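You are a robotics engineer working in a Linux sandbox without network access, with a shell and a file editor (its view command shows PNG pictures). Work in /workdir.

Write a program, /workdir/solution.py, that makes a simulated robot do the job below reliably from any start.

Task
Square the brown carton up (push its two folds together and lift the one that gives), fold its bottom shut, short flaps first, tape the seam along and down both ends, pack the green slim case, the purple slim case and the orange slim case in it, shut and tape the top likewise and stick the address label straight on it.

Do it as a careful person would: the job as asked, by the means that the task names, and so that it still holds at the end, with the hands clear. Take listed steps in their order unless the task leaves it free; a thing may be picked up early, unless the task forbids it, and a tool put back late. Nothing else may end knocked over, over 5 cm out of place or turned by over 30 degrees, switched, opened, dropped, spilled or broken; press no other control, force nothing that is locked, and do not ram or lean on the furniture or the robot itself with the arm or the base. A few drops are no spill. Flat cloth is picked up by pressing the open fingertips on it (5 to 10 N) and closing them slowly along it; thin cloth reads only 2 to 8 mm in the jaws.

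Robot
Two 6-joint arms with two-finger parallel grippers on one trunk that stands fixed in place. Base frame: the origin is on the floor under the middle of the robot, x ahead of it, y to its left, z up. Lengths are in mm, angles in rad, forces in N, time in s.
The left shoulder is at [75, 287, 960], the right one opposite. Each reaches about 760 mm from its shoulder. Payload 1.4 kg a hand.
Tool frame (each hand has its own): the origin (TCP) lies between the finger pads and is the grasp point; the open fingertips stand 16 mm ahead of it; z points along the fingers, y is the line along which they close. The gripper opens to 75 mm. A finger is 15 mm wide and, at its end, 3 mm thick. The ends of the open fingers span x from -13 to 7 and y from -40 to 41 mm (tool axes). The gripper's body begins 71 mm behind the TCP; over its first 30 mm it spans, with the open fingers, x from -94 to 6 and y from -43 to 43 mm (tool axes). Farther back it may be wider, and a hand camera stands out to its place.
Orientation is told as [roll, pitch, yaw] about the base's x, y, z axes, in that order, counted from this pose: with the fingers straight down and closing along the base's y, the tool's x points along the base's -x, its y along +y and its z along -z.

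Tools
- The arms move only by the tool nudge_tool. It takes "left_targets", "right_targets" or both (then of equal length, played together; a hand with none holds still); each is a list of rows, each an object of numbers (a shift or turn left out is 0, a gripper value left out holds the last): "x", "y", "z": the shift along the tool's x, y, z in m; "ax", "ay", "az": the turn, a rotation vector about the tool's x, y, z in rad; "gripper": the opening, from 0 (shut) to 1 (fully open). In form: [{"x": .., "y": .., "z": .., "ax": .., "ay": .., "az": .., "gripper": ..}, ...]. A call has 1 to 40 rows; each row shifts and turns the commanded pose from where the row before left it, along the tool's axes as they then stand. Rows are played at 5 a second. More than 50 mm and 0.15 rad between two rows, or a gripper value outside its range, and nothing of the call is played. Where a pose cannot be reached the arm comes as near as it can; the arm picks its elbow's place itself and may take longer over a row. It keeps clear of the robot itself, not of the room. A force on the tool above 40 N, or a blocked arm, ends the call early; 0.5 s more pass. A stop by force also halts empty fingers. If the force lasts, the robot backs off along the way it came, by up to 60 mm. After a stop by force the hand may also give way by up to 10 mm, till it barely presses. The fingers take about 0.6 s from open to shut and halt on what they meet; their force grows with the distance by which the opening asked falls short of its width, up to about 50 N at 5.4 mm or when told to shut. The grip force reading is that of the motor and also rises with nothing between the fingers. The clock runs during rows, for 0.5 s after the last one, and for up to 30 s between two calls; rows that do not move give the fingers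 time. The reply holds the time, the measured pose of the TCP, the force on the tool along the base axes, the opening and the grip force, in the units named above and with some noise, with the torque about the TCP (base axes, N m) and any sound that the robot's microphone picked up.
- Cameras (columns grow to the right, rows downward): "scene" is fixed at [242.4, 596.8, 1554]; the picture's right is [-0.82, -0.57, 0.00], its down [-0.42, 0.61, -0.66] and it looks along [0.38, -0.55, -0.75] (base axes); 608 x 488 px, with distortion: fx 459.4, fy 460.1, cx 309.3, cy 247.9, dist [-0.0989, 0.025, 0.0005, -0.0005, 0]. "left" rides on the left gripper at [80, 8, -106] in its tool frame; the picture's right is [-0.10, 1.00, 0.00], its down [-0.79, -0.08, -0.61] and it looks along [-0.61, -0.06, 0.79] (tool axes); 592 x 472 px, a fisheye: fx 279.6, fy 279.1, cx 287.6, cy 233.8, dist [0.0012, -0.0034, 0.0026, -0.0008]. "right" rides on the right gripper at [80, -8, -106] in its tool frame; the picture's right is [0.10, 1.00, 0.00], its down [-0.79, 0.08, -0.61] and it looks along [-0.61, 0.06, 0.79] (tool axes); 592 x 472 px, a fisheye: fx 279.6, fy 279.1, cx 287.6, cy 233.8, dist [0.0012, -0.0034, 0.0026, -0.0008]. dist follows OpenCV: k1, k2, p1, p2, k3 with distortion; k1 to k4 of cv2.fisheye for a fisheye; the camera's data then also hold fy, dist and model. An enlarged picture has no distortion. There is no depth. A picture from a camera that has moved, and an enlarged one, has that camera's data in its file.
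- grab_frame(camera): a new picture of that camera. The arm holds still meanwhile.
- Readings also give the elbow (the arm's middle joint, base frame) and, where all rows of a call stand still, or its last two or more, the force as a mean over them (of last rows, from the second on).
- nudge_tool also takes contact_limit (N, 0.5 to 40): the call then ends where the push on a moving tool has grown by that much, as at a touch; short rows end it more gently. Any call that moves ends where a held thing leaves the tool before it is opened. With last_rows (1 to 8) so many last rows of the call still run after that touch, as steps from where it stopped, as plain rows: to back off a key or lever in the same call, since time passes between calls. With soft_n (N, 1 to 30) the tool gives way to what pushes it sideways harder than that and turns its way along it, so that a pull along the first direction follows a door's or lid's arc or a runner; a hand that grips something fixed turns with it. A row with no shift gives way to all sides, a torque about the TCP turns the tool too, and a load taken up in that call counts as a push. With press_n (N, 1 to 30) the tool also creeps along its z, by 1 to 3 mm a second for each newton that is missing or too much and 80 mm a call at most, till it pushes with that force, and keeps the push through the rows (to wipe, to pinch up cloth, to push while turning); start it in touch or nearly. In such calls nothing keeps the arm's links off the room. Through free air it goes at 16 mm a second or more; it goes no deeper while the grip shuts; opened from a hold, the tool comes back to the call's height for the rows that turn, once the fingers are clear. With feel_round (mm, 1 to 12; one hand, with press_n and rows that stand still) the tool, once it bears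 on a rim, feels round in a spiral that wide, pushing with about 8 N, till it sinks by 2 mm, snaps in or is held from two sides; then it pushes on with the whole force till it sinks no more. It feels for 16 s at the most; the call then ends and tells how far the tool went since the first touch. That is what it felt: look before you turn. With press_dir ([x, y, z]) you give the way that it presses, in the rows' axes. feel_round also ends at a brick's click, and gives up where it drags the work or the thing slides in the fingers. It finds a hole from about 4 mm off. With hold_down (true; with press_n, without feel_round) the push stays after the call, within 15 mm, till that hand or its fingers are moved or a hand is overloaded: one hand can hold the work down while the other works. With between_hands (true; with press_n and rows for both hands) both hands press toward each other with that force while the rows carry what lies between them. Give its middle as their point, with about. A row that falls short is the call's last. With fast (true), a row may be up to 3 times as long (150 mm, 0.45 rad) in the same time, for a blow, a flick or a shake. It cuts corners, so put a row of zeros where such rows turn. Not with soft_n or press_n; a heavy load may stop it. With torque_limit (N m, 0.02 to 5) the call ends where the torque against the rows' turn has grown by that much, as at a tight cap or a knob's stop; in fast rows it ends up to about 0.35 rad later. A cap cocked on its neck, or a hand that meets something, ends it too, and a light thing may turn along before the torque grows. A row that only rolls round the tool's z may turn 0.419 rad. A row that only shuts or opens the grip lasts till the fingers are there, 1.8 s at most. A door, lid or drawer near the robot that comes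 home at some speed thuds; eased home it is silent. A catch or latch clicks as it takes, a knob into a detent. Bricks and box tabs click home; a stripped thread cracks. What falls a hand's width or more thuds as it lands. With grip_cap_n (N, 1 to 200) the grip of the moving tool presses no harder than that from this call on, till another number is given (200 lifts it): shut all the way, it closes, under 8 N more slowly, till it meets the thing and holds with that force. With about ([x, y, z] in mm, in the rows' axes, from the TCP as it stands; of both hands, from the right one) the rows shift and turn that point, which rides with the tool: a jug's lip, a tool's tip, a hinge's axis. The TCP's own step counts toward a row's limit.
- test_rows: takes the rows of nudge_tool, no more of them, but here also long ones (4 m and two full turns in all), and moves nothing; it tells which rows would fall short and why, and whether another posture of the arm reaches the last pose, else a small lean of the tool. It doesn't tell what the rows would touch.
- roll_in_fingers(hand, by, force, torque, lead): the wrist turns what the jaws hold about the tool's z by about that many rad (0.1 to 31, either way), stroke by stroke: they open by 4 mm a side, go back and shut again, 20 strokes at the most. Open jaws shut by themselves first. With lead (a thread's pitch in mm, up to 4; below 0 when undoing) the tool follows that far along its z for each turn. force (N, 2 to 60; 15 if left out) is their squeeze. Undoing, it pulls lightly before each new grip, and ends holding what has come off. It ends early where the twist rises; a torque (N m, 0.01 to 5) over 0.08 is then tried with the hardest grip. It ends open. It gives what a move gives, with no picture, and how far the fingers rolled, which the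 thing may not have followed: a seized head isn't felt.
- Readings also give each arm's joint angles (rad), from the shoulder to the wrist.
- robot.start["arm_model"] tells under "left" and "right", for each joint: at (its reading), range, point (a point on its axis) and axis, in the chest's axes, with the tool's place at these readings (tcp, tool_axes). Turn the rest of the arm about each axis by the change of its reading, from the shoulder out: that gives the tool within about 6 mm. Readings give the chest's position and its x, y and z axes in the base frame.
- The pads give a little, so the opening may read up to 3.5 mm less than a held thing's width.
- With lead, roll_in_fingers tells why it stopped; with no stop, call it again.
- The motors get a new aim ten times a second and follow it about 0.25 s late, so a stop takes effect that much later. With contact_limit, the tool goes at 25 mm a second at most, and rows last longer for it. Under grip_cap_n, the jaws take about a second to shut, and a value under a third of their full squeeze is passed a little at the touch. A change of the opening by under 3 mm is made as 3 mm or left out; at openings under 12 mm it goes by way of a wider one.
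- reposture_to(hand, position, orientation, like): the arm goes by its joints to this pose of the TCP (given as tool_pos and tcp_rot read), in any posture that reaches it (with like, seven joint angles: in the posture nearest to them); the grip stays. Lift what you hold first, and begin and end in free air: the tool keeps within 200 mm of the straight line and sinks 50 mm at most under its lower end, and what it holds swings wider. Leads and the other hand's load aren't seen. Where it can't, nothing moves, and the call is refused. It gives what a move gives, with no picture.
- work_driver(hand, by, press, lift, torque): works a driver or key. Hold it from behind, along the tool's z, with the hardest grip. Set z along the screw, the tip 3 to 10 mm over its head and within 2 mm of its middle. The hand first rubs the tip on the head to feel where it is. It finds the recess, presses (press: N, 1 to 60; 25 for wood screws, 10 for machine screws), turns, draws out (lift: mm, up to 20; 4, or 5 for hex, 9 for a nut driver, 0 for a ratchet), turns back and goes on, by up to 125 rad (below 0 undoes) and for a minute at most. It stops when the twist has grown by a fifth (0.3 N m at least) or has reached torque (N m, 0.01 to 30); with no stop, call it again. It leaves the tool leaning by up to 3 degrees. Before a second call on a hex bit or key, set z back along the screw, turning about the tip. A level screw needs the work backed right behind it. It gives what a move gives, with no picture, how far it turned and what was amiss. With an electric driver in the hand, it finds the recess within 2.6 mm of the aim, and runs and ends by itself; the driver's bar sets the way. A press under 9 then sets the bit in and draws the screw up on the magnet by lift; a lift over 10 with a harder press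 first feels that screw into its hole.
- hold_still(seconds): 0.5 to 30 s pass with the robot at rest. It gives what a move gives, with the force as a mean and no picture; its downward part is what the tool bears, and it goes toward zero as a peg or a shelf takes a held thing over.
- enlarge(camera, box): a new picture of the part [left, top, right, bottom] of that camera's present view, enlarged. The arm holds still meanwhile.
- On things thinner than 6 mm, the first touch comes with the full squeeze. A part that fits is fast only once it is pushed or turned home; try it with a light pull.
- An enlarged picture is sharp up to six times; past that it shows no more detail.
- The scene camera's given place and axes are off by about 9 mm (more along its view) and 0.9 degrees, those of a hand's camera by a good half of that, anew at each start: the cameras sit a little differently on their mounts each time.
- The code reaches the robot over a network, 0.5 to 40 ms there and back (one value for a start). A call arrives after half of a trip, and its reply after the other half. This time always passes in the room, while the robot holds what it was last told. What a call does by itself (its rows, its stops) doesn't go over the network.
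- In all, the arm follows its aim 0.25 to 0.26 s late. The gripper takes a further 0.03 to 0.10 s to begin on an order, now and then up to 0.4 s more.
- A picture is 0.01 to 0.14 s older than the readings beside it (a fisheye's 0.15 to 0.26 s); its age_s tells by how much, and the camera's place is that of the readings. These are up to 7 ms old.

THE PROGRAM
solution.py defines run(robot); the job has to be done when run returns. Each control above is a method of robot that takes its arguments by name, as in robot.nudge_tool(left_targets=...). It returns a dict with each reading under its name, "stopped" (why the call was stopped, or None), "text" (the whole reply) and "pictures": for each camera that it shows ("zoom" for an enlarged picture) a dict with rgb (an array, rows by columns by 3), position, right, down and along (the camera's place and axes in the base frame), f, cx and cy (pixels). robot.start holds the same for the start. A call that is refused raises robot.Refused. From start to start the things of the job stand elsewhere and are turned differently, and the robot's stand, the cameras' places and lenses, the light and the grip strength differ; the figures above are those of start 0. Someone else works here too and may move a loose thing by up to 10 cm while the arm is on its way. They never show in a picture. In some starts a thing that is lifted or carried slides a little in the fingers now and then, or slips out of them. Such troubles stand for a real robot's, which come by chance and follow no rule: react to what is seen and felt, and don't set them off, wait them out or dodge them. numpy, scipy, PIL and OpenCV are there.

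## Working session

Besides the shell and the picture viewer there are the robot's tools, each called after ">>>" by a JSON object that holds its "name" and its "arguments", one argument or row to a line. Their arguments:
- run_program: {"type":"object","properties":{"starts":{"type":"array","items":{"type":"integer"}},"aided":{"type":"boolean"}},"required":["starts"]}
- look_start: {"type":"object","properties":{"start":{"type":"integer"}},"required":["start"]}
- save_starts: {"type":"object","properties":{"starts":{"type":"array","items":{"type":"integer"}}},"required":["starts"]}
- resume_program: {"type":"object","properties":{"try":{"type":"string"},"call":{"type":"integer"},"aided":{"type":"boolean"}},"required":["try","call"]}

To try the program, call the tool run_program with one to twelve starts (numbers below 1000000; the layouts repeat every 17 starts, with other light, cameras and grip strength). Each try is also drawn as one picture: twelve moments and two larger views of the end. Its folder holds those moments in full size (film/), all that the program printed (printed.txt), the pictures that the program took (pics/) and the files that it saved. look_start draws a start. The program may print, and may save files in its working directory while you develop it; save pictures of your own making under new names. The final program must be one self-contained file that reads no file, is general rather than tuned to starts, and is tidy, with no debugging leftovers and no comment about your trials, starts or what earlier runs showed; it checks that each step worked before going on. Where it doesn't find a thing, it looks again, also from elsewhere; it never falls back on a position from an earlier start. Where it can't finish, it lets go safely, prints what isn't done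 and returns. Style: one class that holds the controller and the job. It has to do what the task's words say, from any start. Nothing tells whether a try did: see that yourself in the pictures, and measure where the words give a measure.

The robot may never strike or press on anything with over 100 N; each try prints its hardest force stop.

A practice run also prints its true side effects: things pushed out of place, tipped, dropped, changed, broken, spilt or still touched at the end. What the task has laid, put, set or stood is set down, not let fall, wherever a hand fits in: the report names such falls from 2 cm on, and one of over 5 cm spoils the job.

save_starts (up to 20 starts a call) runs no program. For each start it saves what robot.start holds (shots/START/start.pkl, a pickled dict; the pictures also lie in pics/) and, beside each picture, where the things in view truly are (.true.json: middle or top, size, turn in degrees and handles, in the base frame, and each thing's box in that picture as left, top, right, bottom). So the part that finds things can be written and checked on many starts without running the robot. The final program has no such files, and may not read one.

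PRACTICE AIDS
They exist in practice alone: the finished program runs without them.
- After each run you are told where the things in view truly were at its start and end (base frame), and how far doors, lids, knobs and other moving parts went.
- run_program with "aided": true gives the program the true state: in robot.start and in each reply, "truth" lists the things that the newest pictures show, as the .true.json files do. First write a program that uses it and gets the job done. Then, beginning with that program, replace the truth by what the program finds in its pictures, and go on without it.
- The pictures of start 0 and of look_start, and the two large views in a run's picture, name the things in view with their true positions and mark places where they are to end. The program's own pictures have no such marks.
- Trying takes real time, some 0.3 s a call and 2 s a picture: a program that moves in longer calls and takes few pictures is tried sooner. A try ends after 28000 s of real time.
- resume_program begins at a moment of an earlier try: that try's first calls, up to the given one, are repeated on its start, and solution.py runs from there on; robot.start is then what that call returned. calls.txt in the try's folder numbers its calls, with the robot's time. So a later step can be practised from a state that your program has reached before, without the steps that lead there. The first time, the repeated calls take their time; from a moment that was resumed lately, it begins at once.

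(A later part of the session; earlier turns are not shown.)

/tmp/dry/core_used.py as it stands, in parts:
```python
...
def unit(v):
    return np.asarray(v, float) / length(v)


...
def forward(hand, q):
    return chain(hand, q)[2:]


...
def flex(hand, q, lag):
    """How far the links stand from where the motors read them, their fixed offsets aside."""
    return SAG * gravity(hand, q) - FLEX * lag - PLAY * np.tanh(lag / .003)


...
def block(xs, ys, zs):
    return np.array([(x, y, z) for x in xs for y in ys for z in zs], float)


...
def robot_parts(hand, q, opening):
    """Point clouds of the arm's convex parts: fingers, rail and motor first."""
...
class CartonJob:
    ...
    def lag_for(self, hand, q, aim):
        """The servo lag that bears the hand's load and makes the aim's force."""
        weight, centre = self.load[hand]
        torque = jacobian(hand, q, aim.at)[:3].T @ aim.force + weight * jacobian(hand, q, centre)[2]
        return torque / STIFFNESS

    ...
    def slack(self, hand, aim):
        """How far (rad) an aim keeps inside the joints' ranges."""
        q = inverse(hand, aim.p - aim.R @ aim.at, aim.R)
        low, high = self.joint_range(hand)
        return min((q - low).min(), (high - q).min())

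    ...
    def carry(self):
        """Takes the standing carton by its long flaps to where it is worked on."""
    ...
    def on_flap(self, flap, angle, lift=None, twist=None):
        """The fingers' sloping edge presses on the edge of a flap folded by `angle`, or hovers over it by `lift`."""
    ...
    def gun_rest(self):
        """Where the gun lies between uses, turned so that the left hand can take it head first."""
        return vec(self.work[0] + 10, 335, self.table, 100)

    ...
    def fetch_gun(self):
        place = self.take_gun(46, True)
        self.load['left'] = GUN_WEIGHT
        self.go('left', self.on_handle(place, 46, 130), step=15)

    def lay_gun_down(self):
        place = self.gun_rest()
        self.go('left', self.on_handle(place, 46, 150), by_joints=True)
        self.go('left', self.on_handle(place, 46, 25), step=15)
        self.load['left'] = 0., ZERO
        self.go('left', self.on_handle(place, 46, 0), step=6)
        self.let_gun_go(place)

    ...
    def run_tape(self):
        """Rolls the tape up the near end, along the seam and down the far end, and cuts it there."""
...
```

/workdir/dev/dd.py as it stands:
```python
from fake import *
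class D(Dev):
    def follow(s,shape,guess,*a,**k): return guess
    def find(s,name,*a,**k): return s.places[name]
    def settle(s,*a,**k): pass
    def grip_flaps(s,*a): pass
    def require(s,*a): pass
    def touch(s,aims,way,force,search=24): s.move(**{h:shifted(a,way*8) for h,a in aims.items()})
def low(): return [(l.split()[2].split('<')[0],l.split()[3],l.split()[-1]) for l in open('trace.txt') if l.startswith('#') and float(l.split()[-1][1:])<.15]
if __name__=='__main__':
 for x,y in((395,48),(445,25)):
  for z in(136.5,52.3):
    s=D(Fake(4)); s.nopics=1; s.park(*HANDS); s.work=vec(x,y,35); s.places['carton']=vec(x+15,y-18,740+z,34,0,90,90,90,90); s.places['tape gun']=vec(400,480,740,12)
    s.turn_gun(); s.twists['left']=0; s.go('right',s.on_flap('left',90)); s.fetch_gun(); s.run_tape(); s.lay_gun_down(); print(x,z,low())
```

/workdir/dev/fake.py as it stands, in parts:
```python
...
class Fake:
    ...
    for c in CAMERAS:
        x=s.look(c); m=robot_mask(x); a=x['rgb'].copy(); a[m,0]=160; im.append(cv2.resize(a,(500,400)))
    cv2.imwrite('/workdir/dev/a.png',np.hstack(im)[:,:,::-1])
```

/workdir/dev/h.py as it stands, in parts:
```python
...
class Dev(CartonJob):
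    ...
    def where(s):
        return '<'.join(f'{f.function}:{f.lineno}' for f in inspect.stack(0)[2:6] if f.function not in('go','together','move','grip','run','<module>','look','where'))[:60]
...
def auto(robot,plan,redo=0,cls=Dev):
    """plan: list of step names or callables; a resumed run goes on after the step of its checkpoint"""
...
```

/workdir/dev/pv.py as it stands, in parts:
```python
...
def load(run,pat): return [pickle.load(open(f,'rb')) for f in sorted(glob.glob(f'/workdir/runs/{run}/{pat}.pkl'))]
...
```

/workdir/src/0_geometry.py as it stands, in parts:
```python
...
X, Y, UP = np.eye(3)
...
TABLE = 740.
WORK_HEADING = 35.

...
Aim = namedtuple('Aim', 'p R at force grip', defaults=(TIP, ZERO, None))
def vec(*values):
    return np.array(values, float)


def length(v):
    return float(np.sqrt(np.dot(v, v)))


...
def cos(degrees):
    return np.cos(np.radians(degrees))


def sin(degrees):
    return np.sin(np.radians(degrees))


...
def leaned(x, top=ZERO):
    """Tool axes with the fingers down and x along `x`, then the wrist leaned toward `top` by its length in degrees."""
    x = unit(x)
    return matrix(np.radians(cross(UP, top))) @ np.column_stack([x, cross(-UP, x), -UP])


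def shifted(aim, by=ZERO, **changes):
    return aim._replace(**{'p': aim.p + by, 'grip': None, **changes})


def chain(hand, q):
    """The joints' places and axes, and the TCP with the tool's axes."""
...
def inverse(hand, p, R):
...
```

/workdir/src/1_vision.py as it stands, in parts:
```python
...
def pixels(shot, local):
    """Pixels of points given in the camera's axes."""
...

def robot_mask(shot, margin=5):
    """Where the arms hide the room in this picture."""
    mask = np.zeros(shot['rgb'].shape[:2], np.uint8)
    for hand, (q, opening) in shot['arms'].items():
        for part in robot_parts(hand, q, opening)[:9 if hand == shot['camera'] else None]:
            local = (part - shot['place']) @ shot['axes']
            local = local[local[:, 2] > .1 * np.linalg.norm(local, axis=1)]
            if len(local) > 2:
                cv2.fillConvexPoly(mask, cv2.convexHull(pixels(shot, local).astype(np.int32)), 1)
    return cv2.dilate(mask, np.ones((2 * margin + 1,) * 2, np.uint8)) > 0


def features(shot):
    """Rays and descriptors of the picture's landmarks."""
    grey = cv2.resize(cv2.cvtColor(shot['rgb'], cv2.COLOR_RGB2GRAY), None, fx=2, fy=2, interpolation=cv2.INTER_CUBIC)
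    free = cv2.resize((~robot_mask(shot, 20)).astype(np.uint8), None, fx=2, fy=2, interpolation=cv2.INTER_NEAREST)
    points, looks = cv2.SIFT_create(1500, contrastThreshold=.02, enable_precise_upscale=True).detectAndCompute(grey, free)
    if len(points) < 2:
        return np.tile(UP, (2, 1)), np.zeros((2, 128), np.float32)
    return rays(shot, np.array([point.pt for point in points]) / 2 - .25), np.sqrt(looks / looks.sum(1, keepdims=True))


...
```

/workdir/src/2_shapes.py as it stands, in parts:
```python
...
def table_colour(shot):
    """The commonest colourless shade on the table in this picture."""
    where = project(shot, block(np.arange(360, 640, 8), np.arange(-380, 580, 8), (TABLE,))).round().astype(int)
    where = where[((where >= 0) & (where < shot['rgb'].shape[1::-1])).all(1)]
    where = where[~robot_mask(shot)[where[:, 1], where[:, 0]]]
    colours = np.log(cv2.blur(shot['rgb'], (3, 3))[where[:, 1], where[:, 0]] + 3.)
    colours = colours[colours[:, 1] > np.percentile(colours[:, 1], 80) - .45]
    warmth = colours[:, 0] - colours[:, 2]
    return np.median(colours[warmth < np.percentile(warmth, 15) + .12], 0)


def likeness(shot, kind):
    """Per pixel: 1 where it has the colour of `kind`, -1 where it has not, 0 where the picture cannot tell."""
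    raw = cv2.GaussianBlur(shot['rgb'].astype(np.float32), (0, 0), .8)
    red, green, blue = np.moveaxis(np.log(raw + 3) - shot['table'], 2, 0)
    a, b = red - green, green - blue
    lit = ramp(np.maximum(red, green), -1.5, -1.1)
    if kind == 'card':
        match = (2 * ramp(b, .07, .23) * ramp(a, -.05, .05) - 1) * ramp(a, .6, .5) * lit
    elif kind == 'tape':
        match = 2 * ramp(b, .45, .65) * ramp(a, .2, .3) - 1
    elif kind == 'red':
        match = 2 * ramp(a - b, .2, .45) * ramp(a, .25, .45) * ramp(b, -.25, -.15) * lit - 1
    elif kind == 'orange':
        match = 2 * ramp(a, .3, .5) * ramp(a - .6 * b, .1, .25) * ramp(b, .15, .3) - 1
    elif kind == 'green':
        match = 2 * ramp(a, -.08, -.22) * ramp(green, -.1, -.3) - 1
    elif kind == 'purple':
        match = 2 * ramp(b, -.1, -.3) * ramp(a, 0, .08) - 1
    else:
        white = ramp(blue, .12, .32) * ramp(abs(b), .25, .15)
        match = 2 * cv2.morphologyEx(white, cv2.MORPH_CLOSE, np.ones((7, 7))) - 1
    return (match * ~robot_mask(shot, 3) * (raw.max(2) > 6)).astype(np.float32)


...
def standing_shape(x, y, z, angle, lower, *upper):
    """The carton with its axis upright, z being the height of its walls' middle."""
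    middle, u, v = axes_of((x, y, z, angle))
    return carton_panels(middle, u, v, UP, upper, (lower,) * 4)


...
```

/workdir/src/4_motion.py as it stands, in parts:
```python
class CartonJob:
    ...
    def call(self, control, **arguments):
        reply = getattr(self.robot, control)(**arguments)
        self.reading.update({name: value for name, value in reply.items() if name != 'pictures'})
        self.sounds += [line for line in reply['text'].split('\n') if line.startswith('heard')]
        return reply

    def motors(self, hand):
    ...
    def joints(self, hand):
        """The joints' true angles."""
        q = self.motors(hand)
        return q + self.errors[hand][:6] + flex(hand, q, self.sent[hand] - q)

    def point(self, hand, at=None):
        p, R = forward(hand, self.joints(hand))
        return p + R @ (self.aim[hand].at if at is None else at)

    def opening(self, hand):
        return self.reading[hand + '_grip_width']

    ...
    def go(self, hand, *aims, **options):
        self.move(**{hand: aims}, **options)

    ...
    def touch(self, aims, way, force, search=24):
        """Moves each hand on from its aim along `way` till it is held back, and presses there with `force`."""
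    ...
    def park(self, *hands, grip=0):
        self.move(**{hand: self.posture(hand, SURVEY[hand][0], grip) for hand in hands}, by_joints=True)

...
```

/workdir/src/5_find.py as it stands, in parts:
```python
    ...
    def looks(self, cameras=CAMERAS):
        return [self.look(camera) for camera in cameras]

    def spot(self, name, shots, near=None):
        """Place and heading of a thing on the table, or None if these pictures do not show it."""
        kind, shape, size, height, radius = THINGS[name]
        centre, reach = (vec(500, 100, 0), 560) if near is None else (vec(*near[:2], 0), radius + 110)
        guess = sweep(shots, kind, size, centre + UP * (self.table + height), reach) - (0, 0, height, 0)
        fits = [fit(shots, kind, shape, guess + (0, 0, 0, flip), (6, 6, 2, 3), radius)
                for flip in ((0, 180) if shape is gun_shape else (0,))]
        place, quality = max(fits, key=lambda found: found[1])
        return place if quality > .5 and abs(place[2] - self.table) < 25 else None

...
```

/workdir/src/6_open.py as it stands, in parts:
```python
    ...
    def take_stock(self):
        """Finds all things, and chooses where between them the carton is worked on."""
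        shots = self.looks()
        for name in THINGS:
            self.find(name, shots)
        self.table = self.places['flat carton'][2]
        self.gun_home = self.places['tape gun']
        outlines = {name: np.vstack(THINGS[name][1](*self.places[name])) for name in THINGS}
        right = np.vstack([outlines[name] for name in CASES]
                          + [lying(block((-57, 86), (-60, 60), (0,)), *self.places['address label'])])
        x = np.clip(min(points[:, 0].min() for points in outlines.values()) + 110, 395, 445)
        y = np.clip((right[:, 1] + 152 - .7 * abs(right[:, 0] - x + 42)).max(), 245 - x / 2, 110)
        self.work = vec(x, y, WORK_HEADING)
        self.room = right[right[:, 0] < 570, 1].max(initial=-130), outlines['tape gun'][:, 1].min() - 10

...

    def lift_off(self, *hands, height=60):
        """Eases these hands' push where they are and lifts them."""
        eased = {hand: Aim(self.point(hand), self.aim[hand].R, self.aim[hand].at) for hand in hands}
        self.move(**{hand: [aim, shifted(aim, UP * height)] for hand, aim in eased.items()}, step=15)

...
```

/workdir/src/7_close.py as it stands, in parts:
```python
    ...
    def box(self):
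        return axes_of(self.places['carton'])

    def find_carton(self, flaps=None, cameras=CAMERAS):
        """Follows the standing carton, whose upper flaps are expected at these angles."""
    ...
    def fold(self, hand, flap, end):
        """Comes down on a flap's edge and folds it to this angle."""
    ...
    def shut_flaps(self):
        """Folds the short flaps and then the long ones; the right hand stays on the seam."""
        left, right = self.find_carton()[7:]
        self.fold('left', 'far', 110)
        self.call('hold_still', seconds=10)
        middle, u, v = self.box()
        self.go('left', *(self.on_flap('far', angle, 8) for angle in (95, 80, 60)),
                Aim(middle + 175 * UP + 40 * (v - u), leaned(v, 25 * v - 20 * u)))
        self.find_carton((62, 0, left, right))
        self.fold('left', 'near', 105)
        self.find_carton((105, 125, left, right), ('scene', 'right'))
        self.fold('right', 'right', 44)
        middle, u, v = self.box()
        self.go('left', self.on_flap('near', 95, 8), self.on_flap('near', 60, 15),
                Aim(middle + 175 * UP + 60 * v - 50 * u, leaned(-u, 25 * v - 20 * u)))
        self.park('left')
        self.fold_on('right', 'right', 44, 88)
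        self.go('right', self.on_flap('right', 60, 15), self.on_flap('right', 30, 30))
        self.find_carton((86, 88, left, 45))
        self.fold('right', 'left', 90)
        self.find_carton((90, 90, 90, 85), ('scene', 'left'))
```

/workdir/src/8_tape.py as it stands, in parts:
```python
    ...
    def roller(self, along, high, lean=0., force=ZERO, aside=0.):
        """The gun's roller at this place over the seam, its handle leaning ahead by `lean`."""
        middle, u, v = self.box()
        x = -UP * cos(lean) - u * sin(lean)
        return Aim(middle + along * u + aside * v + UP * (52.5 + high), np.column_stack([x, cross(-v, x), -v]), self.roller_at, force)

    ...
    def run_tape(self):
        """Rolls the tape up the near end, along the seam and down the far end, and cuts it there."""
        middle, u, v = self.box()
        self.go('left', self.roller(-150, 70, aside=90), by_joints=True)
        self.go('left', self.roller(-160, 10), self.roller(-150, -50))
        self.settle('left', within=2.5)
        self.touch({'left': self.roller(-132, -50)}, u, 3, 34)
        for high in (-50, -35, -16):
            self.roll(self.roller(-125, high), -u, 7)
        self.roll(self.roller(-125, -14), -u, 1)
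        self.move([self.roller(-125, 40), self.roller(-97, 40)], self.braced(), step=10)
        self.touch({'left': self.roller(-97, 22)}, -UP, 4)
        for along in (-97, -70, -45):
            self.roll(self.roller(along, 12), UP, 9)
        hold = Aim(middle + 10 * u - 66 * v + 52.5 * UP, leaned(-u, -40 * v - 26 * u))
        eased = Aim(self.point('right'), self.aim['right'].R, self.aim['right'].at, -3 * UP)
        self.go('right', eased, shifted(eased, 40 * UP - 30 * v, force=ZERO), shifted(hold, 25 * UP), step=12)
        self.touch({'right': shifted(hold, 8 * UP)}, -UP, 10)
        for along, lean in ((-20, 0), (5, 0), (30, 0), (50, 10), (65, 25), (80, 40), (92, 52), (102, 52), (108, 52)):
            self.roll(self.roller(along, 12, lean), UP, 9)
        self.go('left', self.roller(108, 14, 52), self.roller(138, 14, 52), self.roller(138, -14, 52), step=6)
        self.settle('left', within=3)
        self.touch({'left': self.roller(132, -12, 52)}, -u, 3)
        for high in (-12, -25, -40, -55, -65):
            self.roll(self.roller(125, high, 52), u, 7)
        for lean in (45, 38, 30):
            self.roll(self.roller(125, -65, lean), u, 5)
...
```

```bash
cd /workdir && cat > dev/gap.py <<'EOF'
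"""clearances from the source's own robot model"""
from dd import *
from scipy.spatial import cKDTree, ConvexHull
def dense(part,n=160,rng=np.random.default_rng(0)):
    i=rng.integers(0,len(part),(n,2)); t=rng.random((n,1)); return np.vstack([part,part[i[:,0]]*t+part[i[:,1]]*(1-t)])
def q_of(h,a): return inverse(h,a.p-a.R@a.at,a.R)
def cloud(h,a,w=0): return [dense(p) for p in robot_parts(h,q_of(h,a),w)]
NM=['f']*8+['rail','motor','cam','upper','fore','wrist']
def gun_cloud(a):
    tcp=a.p-a.R@a.at
    P=[block(np.arange(-110,40,12),(-12,12),(-12,12)),np.array([(80+54*cos(t),-25+54*sin(t),z) for t in range(0,360,15) for z in(-29,0,29)]),block(np.arange(40,199,12),np.arange(-20,47,11),(-29,29))]
    return [p@a.R.T+tcp for p in P]
def between(A,B,na=NM,nb=NM):
    best=(1e9,)
    for i,a in enumerate(A):
        t=cKDTree(a)
        for j,b in enumerate(B): best=min(best,(round(t.query(b)[0].min()),na[i],nb[j]))
    return best
def wrists(a,b):
    A,B=chain('left',q_of('left',a))[0],chain('right',q_of('right',b))[0]; return round(length(A[3]-B[3])),round(length(A[4]-B[4]))
EOF
cat > /tmp/t1.py <<'EOF'
from gap import *
import itertools
s=D(Fake(4)); s.twists['left']=0
res=[]
for xd,pu,lu,lv in itertools.product((0,45,90,135,180),(-50,-70),(15,30),(15,30,40)):
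    w=[]
    for x,y in((410,30),(455,15)):
      for z in(136.5,52.3):
        s.places['carton']=vec(x,y,740+z,30,0,90,90,90,90); m,u,v=s.box()
        pin=Aim(m+pu*u+25*v+52.5*UP,leaned(u*cos(xd)+v*sin(xd),lv*v-lu*u))
        for dv,du in((35,-17),(-12,0)):
            r=shifted(s.on_flap('left',90),dv*v+du*u)
            w.append((between(cloud('left',pin),cloud('right',r))[0],*wrists(pin,r),s.slack('left',pin)*100))
    res.append((np.min(w,0).round().tolist(),xd,pu,lu,lv))
for r in sorted(res,reverse=True)[:25]: print(r)
EOF
sed -i 's/^WORK_HEADING = 35\./WORK_HEADING = 31./' src/0_geometry.py; dev/py /tmp/t1.py
```

```text
([53.0, 288.0, 256.0, 60.0], 45, -70, 30, 40)
([46.0, 258.0, 239.0, 79.0], 45, -70, 30, 30)
([42.0, 274.0, 236.0, 61.0], 45, -70, 15, 40)
([39.0, 280.0, 243.0, 59.0], 45, -50, 30, 40)
([38.0, 273.0, 237.0, 63.0], 90, -70, 30, 40)
([36.0, 241.0, 218.0, 83.0], 90, -70, 30, 30)
([34.0, 242.0, 216.0, 80.0], 45, -70, 15, 30)
([32.0, 248.0, 225.0, 77.0], 45, -50, 30, 30)
([29.0, 310.0, 277.0, 23.0], 0, -70, 30, 40)
([29.0, 291.0, 249.0, 20.0], 0, -50, 15, 40)
([29.0, 267.0, 225.0, 61.0], 45, -50, 15, 40)
([26.0, 298.0, 259.0, 25.0], 0, -70, 15, 40)
([25.0, 303.0, 265.0, 18.0], 0, -50, 30, 40)
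([22.0, 216.0, 215.0, 68.0], 45, -70, 30, 15)
([21.0, 233.0, 204.0, 81.0], 45, -50, 15, 30)
([20.0, 276.0, 233.0, 58.0], 135, -70, 30, 40)
([20.0, 203.0, 198.0, 71.0], 45, -50, 30, 15)
([18.0, 296.0, 246.0, 46.0], 180, -70, 30, 40)
([18.0, 278.0, 231.0, 54.0], 180, -70, 15, 40)
([18.0, 266.0, 225.0, 63.0], 90, -50, 30, 40)
([17.0, 232.0, 204.0, 83.0], 90, -50, 30, 30)
([17.0, 194.0, 187.0, 58.0], 45, -70, 15, 15)
([15.0, 258.0, 217.0, 67.0], 90, -70, 15, 40)
([15.0, 224.0, 195.0, 87.0], 90, -70, 15, 30)
([15.0, 195.0, 190.0, 63.0], 90, -70, 30, 15)
```

```bash
cd /workdir && python3 - <<'EOF'
import re
p='src/7_close.py'; t=open(p).read()
t=t.replace("""        self.fold('right', 'left', 90)
        self.find_carton((90, 90, 90, 85), ('scene', 'left'))
""","""        self.fold('right', 'left', 90)
        self.find_carton((90, 90, 90, 85), ('scene', 'left'))
        self.hold_seam()

    def hold_seam(self):
        \"\"\"Draws the right hand back till it only just spans the seam, while the left one pins the flap that it leaves.\"\"\"
        middle, u, v = self.box()
        pin = Aim(middle - 60 * u + 28 * v + 52.5 * UP, leaned(u + v, 35 * v - 30 * u))
        self.go('left', shifted(pin, 60 * UP + 20 * v), by_joints=True)
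        self.touch({'left': shifted(pin, 12 * UP)}, -UP, 10)
        seat = self.on_flap('left', 90)
        for _ in range(4):
            here = self.point('right')
            miss = u * (15 - (here - middle) @ u) + v * (16 - (here - middle) @ v)
            if length(miss) < 7:
                break
            self.go('right', shifted(seat, p=here, force=-4 * UP), shifted(seat, p=here + miss, force=1.5 * unit(miss) - 4 * UP),
                    step=8)
        self.go('right', shifted(seat, p=self.point('right'), force=-11 * UP))
        self.lift_off('left')
        self.park('left')
        self.find_carton((90, 90, 90, 85), ('scene', 'left'))
""")
open(p,'w').write(t)
p='src/4_motion.py'; t=open(p).read()
t=t.replace("""        reply = getattr(self.robot, control)(**arguments)
""","""        try:
            reply = getattr(self.robot, control)(**arguments)
        except self.robot.Refused as refusal:
            raise RuntimeError(f'{control} was refused: {refusal}') from None
""")
open(p,'w').write(t)
p='src/6_open.py'; t=open(p).read()
t=t.replace("self.work = vec(x, y, WORK_HEADING)","self.work = vec(x - 10, y + 5, WORK_HEADING)")
open(p,'w').write(t)
EOF
cat >> dev/gap.py <<'EOF'
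class G(D):
    """logs the least clearance of each move"""
    def call(s,c,**k):
        if c=='nudge_tool' and getattr(s,'watch',0):
            n=len(k.get('left_targets',k.get('right_targets')))
            for i in range(0,n,2):
                r=D.call(s,c,**{a:(b[i:i+2] if a.endswith('targets') else b) for a,b in k.items()})
                A={h:Aim(*forward(h,s.joints(h)),ZERO) for h in HANDS}
                L=cloud('left',A['left'],s.opening('left')); nl=NM
                if s.load['left'][0]>4: L=L+gun_cloud(A['left']); nl=NM+['handle','roll','head']
                s.worst=min(s.worst,between(L,cloud('right',A['right'],s.opening('right')),nl)+wrists(A['left'],A['right']))
            return r
        return D.call(s,c,**k)
    def move(s,*a,**k):
        s.worst=(1e9,); D.move(s,*a,**k)
        if s.worst[0]<getattr(s,'watch',0): print('  ',s.where()[:34],s.worst)
EOF
cat > /tmp/t1.py <<'EOF'
from gap import *
for x,y in((400,35),(450,15)):
  for z in(136.5,52.3):
    s=G(Fake(4)); s.nopics=1; s.park(*HANDS); s.work=vec(x,y,31); s.places['carton']=vec(x,y,740+z,30,0,90,90,90,90); s.places['tape gun']=s.gun_rest()
    s.twists['left']=0; s.go('right',s.on_flap('left',90)); print(x,z); s.watch=35; s.hold_seam(); s.fetch_gun(); s.run_tape(); s.lay_gun_down(); print(low())
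EOF
dev/py /tmp/t1.py
```

```text
400 136.5
   hold_seam:1090 (24, 'f', 'cam', 335, 299)
   hold_seam:1100 (11, 'f', 'cam', 338, 310)
   lift_off:878<hold_seam:1101 (10, 'f', 'cam', 348, 321)
   run_tape:1191 (27, 'head', 'fore', 438, 427)
   roll:1181<_ro:100<run_tape:1195 (3, 'head', 'cam', 417, 390)
   roll:1181<_ro:100<run_tape:1195 (5, 'head', 'cam', 395, 373)
   roll:1181<_ro:100<run_tape:1195 (29, 'roll', 'wrist', 385, 384)
   run_tape:1197 (7, 'head', 'fore', 450, 447)
   touch:8<run_tape:1198 (14, 'head', 'fore', 433, 421)
   roll:1181<_ro:100<run_tape:1200 (22, 'head', 'cam', 408, 377)
   roll:1181<_ro:100<run_tape:1200 (8, 'head', 'cam', 391, 351)
   run_tape:1203 (7, 'head', 'cam', 420, 371)
   roll:1181<_ro:100<run_tape:1213 (29, 'head', 'upper', 463, 449)
   run_tape:1214 (32, 'head', 'f', 420, 393)
[('roll:1181', 'l', 'm-0.05'), ('roll:1181', 'l', 'm-0.15'), ('roll:1181', 'l', 'm-0.10'), ('roll:1181', 'l', 'm0.03')]
400 52.3
   hold_seam:1090 (24, 'f', 'cam', 330, 297)
   hold_seam:1100 (8, 'f', 'cam', 333, 305)
   lift_off:878<hold_seam:1101 (1, 'f', 'cam', 341, 313)
   run_tape:1191 (32, 'head', 'fore', 431, 418)
   touch:8<run_tape:1193 (33, 'head', 'fore', 412, 388)
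   roll:1181<_ro:100<run_tape:1195 (4, 'head', 'cam', 408, 383)
   roll:1181<_ro:100<run_tape:1195 (3, 'head', 'fore', 387, 366)
   roll:1181<_ro:100<run_tape:1195 (27, 'roll', 'wrist', 378, 378)
   run_tape:1197 (4, 'head', 'fore', 440, 437)
   touch:8<run_tape:1198 (17, 'head', 'fore', 426, 413)
   roll:1181<_ro:100<run_tape:1200 (8, 'head', 'cam', 408, 382)
   roll:1181<_ro:100<run_tape:1200 (2, 'head', 'cam', 400, 363)
   run_tape:1203 (18, 'head', 'cam', 423, 375)
   roll:1181<_ro:100<run_tape:1206 (34, 'handle', 'f', 414, 350)
   roll:1181<_ro:100<run_tape:1206 (25, 'handle', 'f', 425, 366)
   run_tape:1215 (33, 'head', 'rail', 421, 401)
[('roll:1181', 'l', 'm-0.15'), ('roll:1181', 'l', 'm-0.36'), ('roll:1181', 'l', 'm-0.35'), ('roll:1181', 'l', 'm-0.21'), ('roll:1181', 'l', 'm-0.02'), ('roll:1181', 'l', 'm0.04'), ('roll:1181', 'l', 'm-0.25'), ('roll:1181', 'l', 'm0.06'), ('roll:1181', 'l', 'm-0.11'), ('roll:1181', 'l', 'm-0.07'), ('roll:1181', 'l', 'm0.05')]
450 136.5
   hold_seam:1090 (32, 'f', 'cam', 352, 312)
   hold_seam:1100 (17, 'f', 'cam', 338, 307)
   lift_off:878<hold_seam:1101 (21, 'f', 'cam', 352, 323)
   run_tape:1191 (2, 'roll', 'fore', 419, 396)
   touch:8<run_tape:1193 (2, 'head', 'fore', 410, 389)
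   roll:1181<_ro:100<run_tape:1195 (5, 'head', 'cam', 405, 372)
   roll:1181<_ro:100<run_tape:1195 (7, 'head', 'cam', 386, 362)
   roll:1181<_ro:100<run_tape:1195 (34, 'roll', 'fore', 379, 381)
   run_tape:1197 (2, 'head', 'fore', 469, 467)
   touch:8<run_tape:1198 (4, 'head', 'fore', 429, 418)
   roll:1181<_ro:100<run_tape:1200 (26, 'roll', 'upper', 461, 450)
   roll:1181<_ro:100<run_tape:1200 (23, 'roll', 'fore', 403, 379)
   roll:1181<_ro:100<run_tape:1200 (9, 'head', 'cam', 388, 353)
   run_tape:1203 (5, 'head', 'cam', 412, 365)
   roll:1181<_ro:100<run_tape:1213 (32, 'roll', 'upper', 456, 408)
   roll:1181<_ro:100<run_tape:1213 (4, 'head', 'upper', 476, 454)
   run_tape:1214 (20, 'head', 'upper', 477, 440)
[('r', 'p[449,21,858]', 'm0.03'), ('roll:1181', 'l', 'm0.06'), ('roll:1181', 'l', 'm0.09'), ('roll:1181', 'l', 'm0.14'), ('roll:1181', 'l', 'm-0.25')]
450 52.3
   hold_seam:1090 (25, 'f', 'cam', 345, 307)
   hold_seam:1098 (29, 'f', 'cam', 327, 291)
   hold_seam:1100 (6, 'f', 'cam', 333, 302)
   lift_off:878<hold_seam:1101 (22, 'f', 'cam', 342, 314)
   run_tape:1191 (6, 'roll', 'fore', 432, 417)
   touch:8<run_tape:1193 (4, 'head', 'fore', 401, 378)
   roll:1181<_ro:100<run_tape:1195 (4, 'head', 'cam', 400, 368)
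   roll:1181<_ro:100<run_tape:1195 (10, 'roll', 'fore', 392, 379)
   roll:1181<_ro:100<run_tape:1195 (33, 'roll', 'wrist', 377, 379)
   run_tape:1197 (2, 'roll', 'fore', 440, 438)
   touch:8<run_tape:1198 (3, 'head', 'fore', 423, 411)
   roll:1181<_ro:100<run_tape:1200 (25, 'roll', 'upper', 453, 441)
   roll:1181<_ro:100<run_tape:1200 (15, 'head', 'cam', 402, 378)
   roll:1181<_ro:100<run_tape:1200 (5, 'head', 'cam', 392, 356)
   run_tape:1203 (12, 'head', 'cam', 423, 379)
   roll:1181<_ro:100<run_tape:1213 (33, 'roll', 'upper', 455, 411)
   roll:1181<_ro:100<run_tape:1213 (13, 'roll', 'upper', 480, 462)
   run_tape:1214 (29, 'roll', 'upper', 480, 447)
[('roll:1181', 'l', 'm-0.02'), ('roll:1181', 'l', 'm-0.17'), ('roll:1181', 'l', 'm-0.17'), ('roll:1181', 'l', 'm-0.02'), ('roll:1181', 'l', 'm-0.25'), ('roll:1181', 'l', 'm-0.25'), ('roll:1181', 'l', 'm-0.26'), ('roll:1181', 'l', 'm0.03'), ('roll:1181', 'l', 'm0.04'), ('roll:1181', 'l', 'm0.11')]
```

```bash
cd /workdir && python3 - <<'EOF'
p='dev/gap.py'; t=open(p).read()
t=t.replace('''    def call(s,c,**k):
        if c=='nudge''','''    def lag_for(s,*a): return np.zeros(6)
    def command_for(s,h,q,aim):
        s.wanted[h]=q; return np.clip(q-flex(h,q,np.zeros(6)),LOW+.003,HIGH-.003)
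    def push(s,h): return vec(.1,.1,.1)
    def touch(s,aims,way,force,search=24): s.move(**{h:shifted(a,way*(a.p@UP-s.box()[0][2]-52.5-(12 if a.at[0]>99 else 0) if way[2] else 7)) for h,a in aims.items()})
    def call(s,c,**k):
        if c=='nudge''')
open(p,'w').write(t)
EOF
dev/py /tmp/t1.py
```

```text
400 136.5
   hold_seam:1090 (30, 'rail', 'cam', 340, 305)
   park:703<hold_seam:1102 (11, 'rail', 'cam', 324, 286)
   run_tape:1190 (1, 'handle', 'cam', 369, 325)
   roll:1181<_ro:100<run_tape:1200 (21, 'head', 'rail', 379, 326)
   roll:1181<_ro:100<run_tape:1200 (4, 'head', 'cam', 372, 319)
   run_tape:1203 (4, 'head', 'cam', 404, 343)
   roll:1181<_ro:100<run_tape:1206 (34, 'head', 'f', 415, 367)
[]
400 52.3
   hold_seam:1090 (22, 'f', 'cam', 336, 303)
   park:703<hold_seam:1102 (0, 'f', 'cam', 320, 284)
   run_tape:1190 (5, 'handle', 'cam', 372, 338)
   roll:1181<_ro:100<run_tape:1200 (21, 'head', 'rail', 379, 326)
   roll:1181<_ro:100<run_tape:1200 (6, 'head', 'rail', 372, 319)
   run_tape:1203 (3, 'handle', 'cam', 402, 340)
   roll:1181<_ro:100<run_tape:1206 (34, 'head', 'f', 415, 367)
   roll:1181<_ro:100<run_tape:1206 (34, 'head', 'f', 411, 366)
[]
450 136.5
   park:703<hold_seam:1102 (28, 'rail', 'cam', 344, 304)
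   run_tape:1190 (6, 'handle', 'cam', 374, 333)
   run_tape:1191 (27, 'roll', 'fore', 409, 359)
   roll:1181<_ro:100<run_tape:1195 (31, 'roll', 'fore', 397, 340)
   roll:1181<_ro:100<run_tape:1196 (28, 'roll', 'fore', 397, 341)
   run_tape:1197 (20, 'roll', 'upper', 403, 360)
   touch:27<run_tape:1198 (29, 'roll', 'fore', 389, 336)
   roll:1181<_ro:100<run_tape:1200 (30, 'roll', 'fore', 389, 336)
   roll:1181<_ro:100<run_tape:1200 (21, 'head', 'rail', 380, 326)
   roll:1181<_ro:100<run_tape:1200 (4, 'head', 'cam', 372, 319)
   run_tape:1203 (2, 'handle', 'cam', 400, 339)
   roll:1181<_ro:100<run_tape:1206 (34, 'head', 'f', 413, 367)
   roll:1181<_ro:100<run_tape:1206 (34, 'head', 'f', 409, 366)
[('r', 'p[456,45,929]', 'm0.03'), ('hold_seam:1098', 'r', 'm0.06'), ('hold_seam:1100', 'r', 'm0.06'), ('roll:1181', 'r', 'm0.06'), ('roll:1181', 'r', 'm0.06'), ('roll:1181', 'r', 'm0.06'), ('roll:1181', 'r', 'm0.06'), ('run_tape:1197', 'r', 'm0.06'), ('roll:1181', 'r', 'm0.06'), ('roll:1181', 'r', 'm0.06'), ('roll:1181', 'r', 'm0.06')]
450 52.3
   park:703<hold_seam:1102 (19, 'f', 'cam', 340, 302)
   run_tape:1190 (14, 'handle', 'cam', 391, 354)
   run_tape:1197 (31, 'roll', 'fore', 397, 351)
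   roll:1181<_ro:100<run_tape:1200 (21, 'head', 'rail', 380, 326)
   roll:1181<_ro:100<run_tape:1200 (5, 'head', 'cam', 372, 319)
   run_tape:1203 (1, 'head', 'cam', 403, 343)
   roll:1181<_ro:100<run_tape:1206 (34, 'head', 'f', 413, 367)
   roll:1181<_ro:100<run_tape:1206 (34, 'head', 'f', 409, 366)
[]
```

```bash
cd /workdir && python3 - <<'EOF'
p='dev/gap.py'; t=open(p).read()
t=t.replace("block(np.arange(40,199,12),np.arange(-20,47,11),(-29,29))]","np.array([(x,y,z) for x in range(20,199,10) for y in np.linspace(np.interp(x,(20,140,198),(-15,-30,15)),np.interp(x,(20,80,170),(15,30,47)),6) for z in(-29,29)])]")
open(p,'w').write(t)
p='src/7_close.py'; t=open(p).read()
t=t.replace("""        self.lift_off('left')
        self.park('left')
        self.find_carton((90, 90, 90, 85)""","""        self.lift_off('left', by=50 * UP + 90 * v - 30 * u)
        self.park('left')
        self.find_carton((90, 90, 90, 85)""")
t=t.replace("self.go('left', shifted(pin, 60 * UP + 20 * v), by_joints=True)","self.go('left', shifted(pin, 60 * UP + 70 * v - 20 * u), by_joints=True)")
t=t.replace("miss = u * (15 - (here - middle) @ u)","miss = u * (12 - (here - middle) @ u)")
open(p,'w').write(t)
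p='src/6_open.py'; t=open(p).read()
t=t.replace("def lift_off(self, *hands, height=60):","def lift_off(self, *hands, by=60 * UP):").replace("[aim, shifted(aim, UP * height)]","[aim, shifted(aim, 12 * UP), shifted(aim, by)]")
open(p,'w').write(t)
p='src/8_tape.py'; t=open(p).read()
t=t.replace("""        self.go('left', self.roller(-150, 70, aside=90), by_joints=True)
        self.go('left', self.roller(-160, 10), self.roller(-150, -50))""","""        self.go('left', self.roller(-120, 70, aside=200), by_joints=True)
        self.go('left', self.roller(-155, 40, aside=70), self.roller(-155, -20), self.roller(-150, -50))""")
t=t.replace("for along in (-97, -70, -45):","for along in (-97, -78, -60):")
t=t.replace("shifted(eased, 40 * UP - 30 * v, force=ZERO), shifted(hold, 25 * UP), step=12)","shifted(eased, 30 * UP - 85 * v + 15 * u, force=ZERO), shifted(hold, 25 * UP), step=12)")
t=t.replace("for along, lean in ((-20, 0), (5, 0), (30, 0),","for along, lean in ((-40, 0), (-15, 0), (10, 0), (30, 0),")
open(p,'w').write(t)
EOF
dev/py /tmp/t1.py
```

```text
400 136.5
   roll:1181<_ro:100<run_tape:1200 (34, 'head', 'rail', 380, 328)
   roll:1181<_ro:100<run_tape:1200 (16, 'head', 'rail', 375, 322)
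   run_tape:1203 (20, 'head', 'rail', 372, 319)
[]
400 52.3
   roll:1181<_ro:100<run_tape:1200 (34, 'head', 'rail', 380, 328)
   roll:1181<_ro:100<run_tape:1200 (17, 'head', 'rail', 375, 322)
   run_tape:1203 (23, 'head', 'rail', 372, 319)
[('run_tape:1190', 'l', 'm0.05')]
450 136.5
   run_tape:1191 (30, 'roll', 'upper', 406, 354)
   roll:1181<_ro:100<run_tape:1195 (30, 'head', 'fore', 396, 339)
   roll:1181<_ro:100<run_tape:1196 (29, 'head', 'fore', 396, 339)
   run_tape:1197 (21, 'roll', 'upper', 402, 358)
   touch:27<run_tape:1198 (30, 'head', 'fore', 388, 335)
   roll:1181<_ro:100<run_tape:1200 (31, 'roll', 'fore', 388, 335)
   roll:1181<_ro:100<run_tape:1200 (28, 'roll', 'fore', 382, 328)
   roll:1181<_ro:100<run_tape:1200 (16, 'head', 'rail', 376, 322)
   run_tape:1203 (18, 'head', 'cam', 441, 381)
[('r', 'p[456,45,929]', 'm0.03'), ('hold_seam:1098', 'r', 'm0.09'), ('hold_seam:1100', 'r', 'm0.09'), ('roll:1181', 'r', 'm0.09'), ('roll:1181', 'r', 'm0.09'), ('roll:1181', 'r', 'm0.09'), ('roll:1181', 'r', 'm0.09'), ('run_tape:1197', 'r', 'm0.09'), ('roll:1181', 'r', 'm0.09'), ('roll:1181', 'r', 'm0.09'), ('roll:1181', 'r', 'm0.09')]
450 52.3
   run_tape:1197 (29, 'head', 'fore', 402, 358)
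   roll:1181<_ro:100<run_tape:1200 (33, 'head', 'rail', 382, 328)
   roll:1181<_ro:100<run_tape:1200 (16, 'head', 'rail', 376, 322)
   run_tape:1203 (19, 'head', 'rail', 373, 319)
[]
```

```bash
cd /workdir && python3 - <<'EOF'
p='src/1_vision.py'; t=open(p).read()
old=t[t.index("def robot_mask"):t.index("def features")]
new='''def hidden(shot, margin):
    """Where the arms, or the screens named in the picture, hide the room."""
    mask = np.zeros(shot['rgb'].shape[:2], np.uint8)
    parts = [part for hand, (q, opening) in shot['arms'].items()
             for part in robot_parts(hand, q, opening)[:9 if hand == shot['camera'] else None]]
    for part in parts + shot.get('screens', []):
        local = (part - shot['place']) @ shot['axes']
        local = local[local[:, 2] > .1 * np.linalg.norm(local, axis=1)]
        if len(local) > 2:
            cv2.fillConvexPoly(mask, cv2.convexHull(pixels(shot, local).astype(np.int32)), 1)
    return cv2.dilate(mask, np.ones((2 * margin + 1,) * 2, np.uint8)) > 0


'''
t=t.replace(old,new).replace("robot_mask(shot, 20)","hidden(shot, 20)")
open(p,'w').write(t)
p='src/2_shapes.py'; t=open(p).read()
t=t.replace("robot_mask(shot)","hidden(shot, 5)").replace("robot_mask(shot, 3)","hidden(shot, 3)")
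open(p,'w').write(t)
p='src/5_find.py'; t=open(p).read()
t=t.replace("""        centre, reach = (vec(500""","""        if 'carton' in self.places:
            shots = [dict(shot, screens=standing_shape(*self.places['carton'])) for shot in shots]
        centre, reach = (vec(500""")
open(p,'w').write(t)
EOF
sed -i 's/robot_mask(x)/hidden(x,5)/' dev/fake.py
cat > solution.py <<'EOF'
import sys; sys.path.insert(0,'/workdir/dev')
from h import *
def see(s): s.looks()
def fix(s): s.work=s.work+(-10,5,31-s.work[2]) if s.work[2]>32 else s.work
def cy(s): fix(s); s.carry()
def run(robot): auto(robot,['calibrate','take_stock','drag_flat','square','stand_up',cy,'turn_gun','shut_flaps','fetch_gun',inhand,'run_tape',inhand,'lay_gun_down',see])
EOF
```

```text
(no output)
```

>>> {"name": "resume_program", "arguments": {
  "try": "070_start4",
  "call": 124,
  "aided": true
}}

```text
start 4: the program ran to its end; ended at 363 s after 77 calls; force stops 0; side effects: parcel back bottom is still touched; picture: runs/074_start4/film.png
truly, at the start (base frame, mm): brown carton middle [435.0, 235.0, 742.0], turned -90.0 degrees; green slim case middle [317.0, -175.0, 759.0], turned -90.0 degrees; brown carton inside top [390.0, 235.0, 828.0], turned -90.0 degrees; purple slim case middle [401.0, -175.0, 759.0], turned -90.0 degrees; orange slim case middle [485.0, -175.0, 759.0], turned -90.0 degrees; address label middle [605.0, -180.0, 815.0], turned -90.0 degrees; brown carton right bottom flap middle [345.0, 40.0, 745.0], turned to -0.0 degrees (shut 90.0, open 0.0); brown carton back bottom flap middle [341.0, 65.0, 752.0], turned to 0.0 degrees (shut 90.0, open 0.0); brown carton back wall middle [435.0, 65.0, 752.0], turned to 178.0 degrees (shut 90.0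, open 0.0); brown carton front bottom flap middle [341.0, 235.0, 742.0], turned to 0.0 degrees (shut 90.0, open 0.0); brown carton left bottom flap middle [345.0, 260.0, 749.0], turned to 0.0 degrees (shut 90.0, open 0.0); brown carton back top flap middle [529.0, 65.0, 752.0], turned to 0.0 degrees (shut 90.0, open 0.0); brown carton left wall middle [435.0, 260.0, 749.0], turned to 2.0 degrees (shut 90.0, open 0.0); label feeder middle [631.0, -180.0, 777.0], turned -90.0 degrees; brown carton front top flap middle [529.0, 235.0, 742.0], turned to 0.0 degrees (shut 90.0, open 0.0); brown carton left top flap middle [525.0, 260.0, 749.0], turned to 0.0 degrees (shut 90.0, open 0.0)
truly, at the end (base frame, mm): brown carton middle [328.0, 163.0, 873.0], turned -144.0 degrees; green slim case middle [317.0, -175.0, 759.0], turned -90.0 degrees; brown carton inside top [379.0, 93.0, 918.0], turned -144.0 degrees; purple slim case middle [401.0, -175.0, 759.0], turned -90.0 degrees; orange slim case middle [485.0, -175.0, 759.0], turned -90.0 degrees; address label middle [605.0, -180.0, 815.0], turned -90.0 degrees; brown carton back bottom flap middle [416.0, 32.0, 964.0], turned to 21.0 degrees (shut 90.0, open 0.0); brown carton left bottom flap middle [432.0, 133.0, 930.0], turned to 76.9 degrees (shut 90.0, open 0.0); brown carton front bottom flap middle [328.0, 163.0, 966.0], turned to -0.1 degrees (shut 90.0, open 0.0); brown carton right bottom flap middle [322.0, 49.0, 921.0], turned to 88.3 degrees (shut 90.0, open 0.0); brown carton back wall middle [425.0, 19.0, 873.0], turned to 92.4 degrees (shut 90.0, open 0.0); brown carton left wall middle [467.0, 157.0, 873.0], turned to 87.6 degrees (shut 90.0, open 0.0); brown carton right wall middle [286.0, 25.0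, 873.0], turned to 87.6 degrees (shut 90.0, open 0.0); brown carton back top flap middle [432.0, 9.0, 781.0], turned to -16.1 degrees (shut 90.0, open 0.0); brown carton left top flap middle [467.0, 156.0, 783.0], turned to 0.1 degrees (shut 90.0, open 0.0); brown carton front top flap middle [336.0, 152.0, 781.0], turned to 18.2 degrees (shut 90.0, open 0.0)
truly, parts that move: brown carton right bottom flap turns from 90 (shut) to 0 (open) degrees: -0 at the start, -0.4 to 123.6 on the way, 88.3 at the end; brown carton back bottom flap turns from 90 (shut) to 0 (open) degrees: 0 at the start, -0.1 to 40 on the way, 21 at the end; brown carton back wall turns from 90 (shut) to 0 (open) degrees: 178 at the start, 89 to 178 on the way, 92.4 at the end; brown carton front bottom flap turns from 90 (shut) to 0 (open) degrees: 0 at the start, -0.7 to 1.3 on the way, -0.1 at the end; brown carton left bottom flap turns from 90 (shut) to 0 (open) degrees: 0 at the start, 0 to 120 on the way, 76.9 at the end; brown carton back top flap turns from 90 (shut) to 0 (open) degrees: 0 at the start, -16.1 to 0.9 on the way, -16.1 at the end; brown carton left wall turns from 90 (shut) to 0 (open) degrees: 2 at the start, 2 to 91 on the way, 87.6 at the end; brown carton front top flap turns from 90 (shut) to 0 (open) degrees: 0 at the start, 0 to 18.2 on the way, 18.2 at the end
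EXC RuntimeError('the right flap did not fold')
```

```bash
cd /workdir && dev/L; dev/T 074_start4 22 260 | cut -c1-170 | grep -v "spot\|take_gun\|slide_gun\|let_gun\|come_to"; dev/F 074 8 9 10 11
```

```text
--- 074_start4
resumed ('070_start4', 124) 0.42
CK 147 cy TRUE [393,50,876,29] B l1 r0 f1 b0 sq89 T l0 r1 f1 b0 t266
CK 170 turn_gun TRUE [393,50,876,29] B l1 r0 f1 b0 sq89 T l0 r1 f1 b0 t295
EXC RuntimeError('the right flap did not fold') ['main:90', 'shut_flaps:1082', '_fo:95', 'fold_on:1064', 'require:504']
follow standing [414,56,874,6,0,0,0,1,0] q0.98 l0.014 TRUE [419,56,876,4] B l1 r0 f-1 b-0 sq88 T l0 r1 f-0 b0
#135 carry l p[391,140,998] e[0,2,-1] r[0,1,1] F[0,0,0] g44 m0.68
#135 carry r p[407,-27,995] e[-1,3,-4] r[0,1,0] F[0,-1,1] g44 m0.62
#136 grip_flaps l p[392,142,998] e[1,4,0] r[1,0,1] F[0,-1,0] g3 m0.68
#136 grip_flaps r p[409,-31,996] e[1,0,-3] r[-1,0,1] F[-1,0,1] g3 m0.62
#137 carry l p[329,120,1007] e[-1,4,-1] r[1,1,0] F[0,-1,0] g3 m0.28
#137 carry r p[417,-29,1004] e[-1,0,-5] r[-1,1,0] F[0,0,1] g3 m0.70
#141 carry l p[331,118,999] e[0,2,2] r[1,0,-1] F[0,0,-1] g3 m0.32
#141 carry r p[418,-32,997] e[0,-3,0] r[-1,0,0] F[0,0,0] g3 m0.74
#142 carry l p[334,114,998] e[4,-2,1] r[0,-1,-1] F[-1,0,0] g40 m0.32
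#142 carry r p[419,-27,1000] e[2,3,3] r[1,0,-1] F[0,0,0] g40 m0.74
#143 carry l p[331,118,1059] e[1,2,1] r[1,0,-1] F[0,0,0] g40 m0.07
#143 carry r p[418,-27,1063] e[0,2,4] r[1,0,0] F[0,0,-1] g40 m0.49
#144 park l p[231,366,1001] e[1,1,4] r[0,0,0] F[1,0,-3] g0 m0.43
#144 park r p[266,-256,1023] e[1,1,1] r[0,0,1] F[0,0,-1] g0 m0.34
follow standing [392,47,874,30,0,0,0,-1,7] q0.94 l0.011 TRUE [393,50,876,29] B l1 r0 f1 b0 sq89 T l0 r1 f1 b0
== CK 147 cy TRUE [393,50,876,29] B l1 r0 f1 b0 sq89 T l0 r1 f1 b0 t266
#167 park l p[231,362,1003] e[0,-3,5] r[-1,-1,0] F[2,1,-4] g0 m0.43
== CK 170 turn_gun TRUE [393,50,876,29] B l1 r0 f1 b0 sq89 T l0 r1 f1 b0 t295
follow standing [391,50,874,30,0,0,0,1,4] q0.94 l0.016 TRUE [393,50,876,29] B l1 r0 f1 b0 sq89 T l0 r1 f1 b0
#174 fold l p[504,133,1035] e[-2,-1,-2] r[-1,1,0] F[0,0,0] g0 m0.15
#175 fold l p[506,134,998] e[0,0,-7] r[1,1,0] F[-1,0,2] g0 m0.30
#177 fold l p[505,136,999] e[-1,2,2] r[0,0,0] F[1,0,-10] g0 m0.31
#178 fold_on l p[415,86,891] e[-1,7,-6] r[1,0,0] F[-1,-1,-3] g0 m0.40
    far 110 tw 0 TRUE [386,44,876,29] B l119 r0 f1 b0 sq89 T l0 r1 f1 b1
#181 shut_flaps l p[338,67,1050] e[2,3,1] r[0,1,0] F[0,0,0] g0 m0.43
follow standing [393,47,874,30,0,62,0,1,3] q0.98 l0.024 TRUE [396,47,876,28] B l72 r0 f1 b0 sq89 T l0 r1 f1 b1
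#185 fold l p[278,-35,1039] e[-1,2,1] r[0,0,0] F[0,-1,-1] g0 m0.28
#186 fold l p[278,-36,1006] e[-1,1,1] r[0,1,0] F[0,-1,0] g0 m0.41
#187 fold l p[276,-38,1001] e[-3,0,4] r[-1,1,0] F[0,-1,-10] g0 m0.44
#188 fold_on l p[356,20,889] e[-10,7,-16] r[3,1,-1] F[1,1,-5] g0 m0.55
    near 105 tw 0 TRUE [399,53,876,30] B l102 r121 f1 b0 sq91 T l0 r1 f2 b0
follow standing [394,52,874,30,0,105,125,1,0] q0.97 l0.033 TRUE [399,53,876,30] B l102 r121 f1 b0 sq91 T l0 r1 f2 b0
#192 fold r p[463,15,1055] e[1,1,-1] r[0,0,0] F[0,0,0] g0 m-0.01
#193 fold r p[464,17,1017] e[1,2,-7] r[0,1,0] F[-1,-2,1] g0 m0.16
#195 fold r p[463,15,1018] e[0,0,2] r[0,0,0] F[0,0,-8] g0 m0.19
#196 fold_on r p[433,66,993] e[1,-1,4] r[0,0,0] F[0,1,-8] g0 m0.39
    right 44 tw -4 TRUE [398,55,876,30] B l106 r124 f1 b40 sq91 T l0 r1 f3 b-1
#198 shut_flaps l p[321,82,1052] e[0,3,3] r[-1,0,0] F[1,-1,-1] g0 m0.48
#199 park l p[230,367,1000] e[-1,2,3] r[0,0,0] F[1,0,-2] g0 m0.43
#200 fold_on r p[417,97,1004] e[0,12,79] r[13,0,1] F[1,6,-18] g0 m0.31
    right 88 tw -4 TRUE [376,91,873,34] B l77 r88 f-0 b21 sq88 T l0 r1 f18 b-16
== EXC RuntimeError('the right flap did not fold') ['main:90', 'shut_flaps:1082', '_fo:95', 'fold_on:1064', 'require:504']
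```

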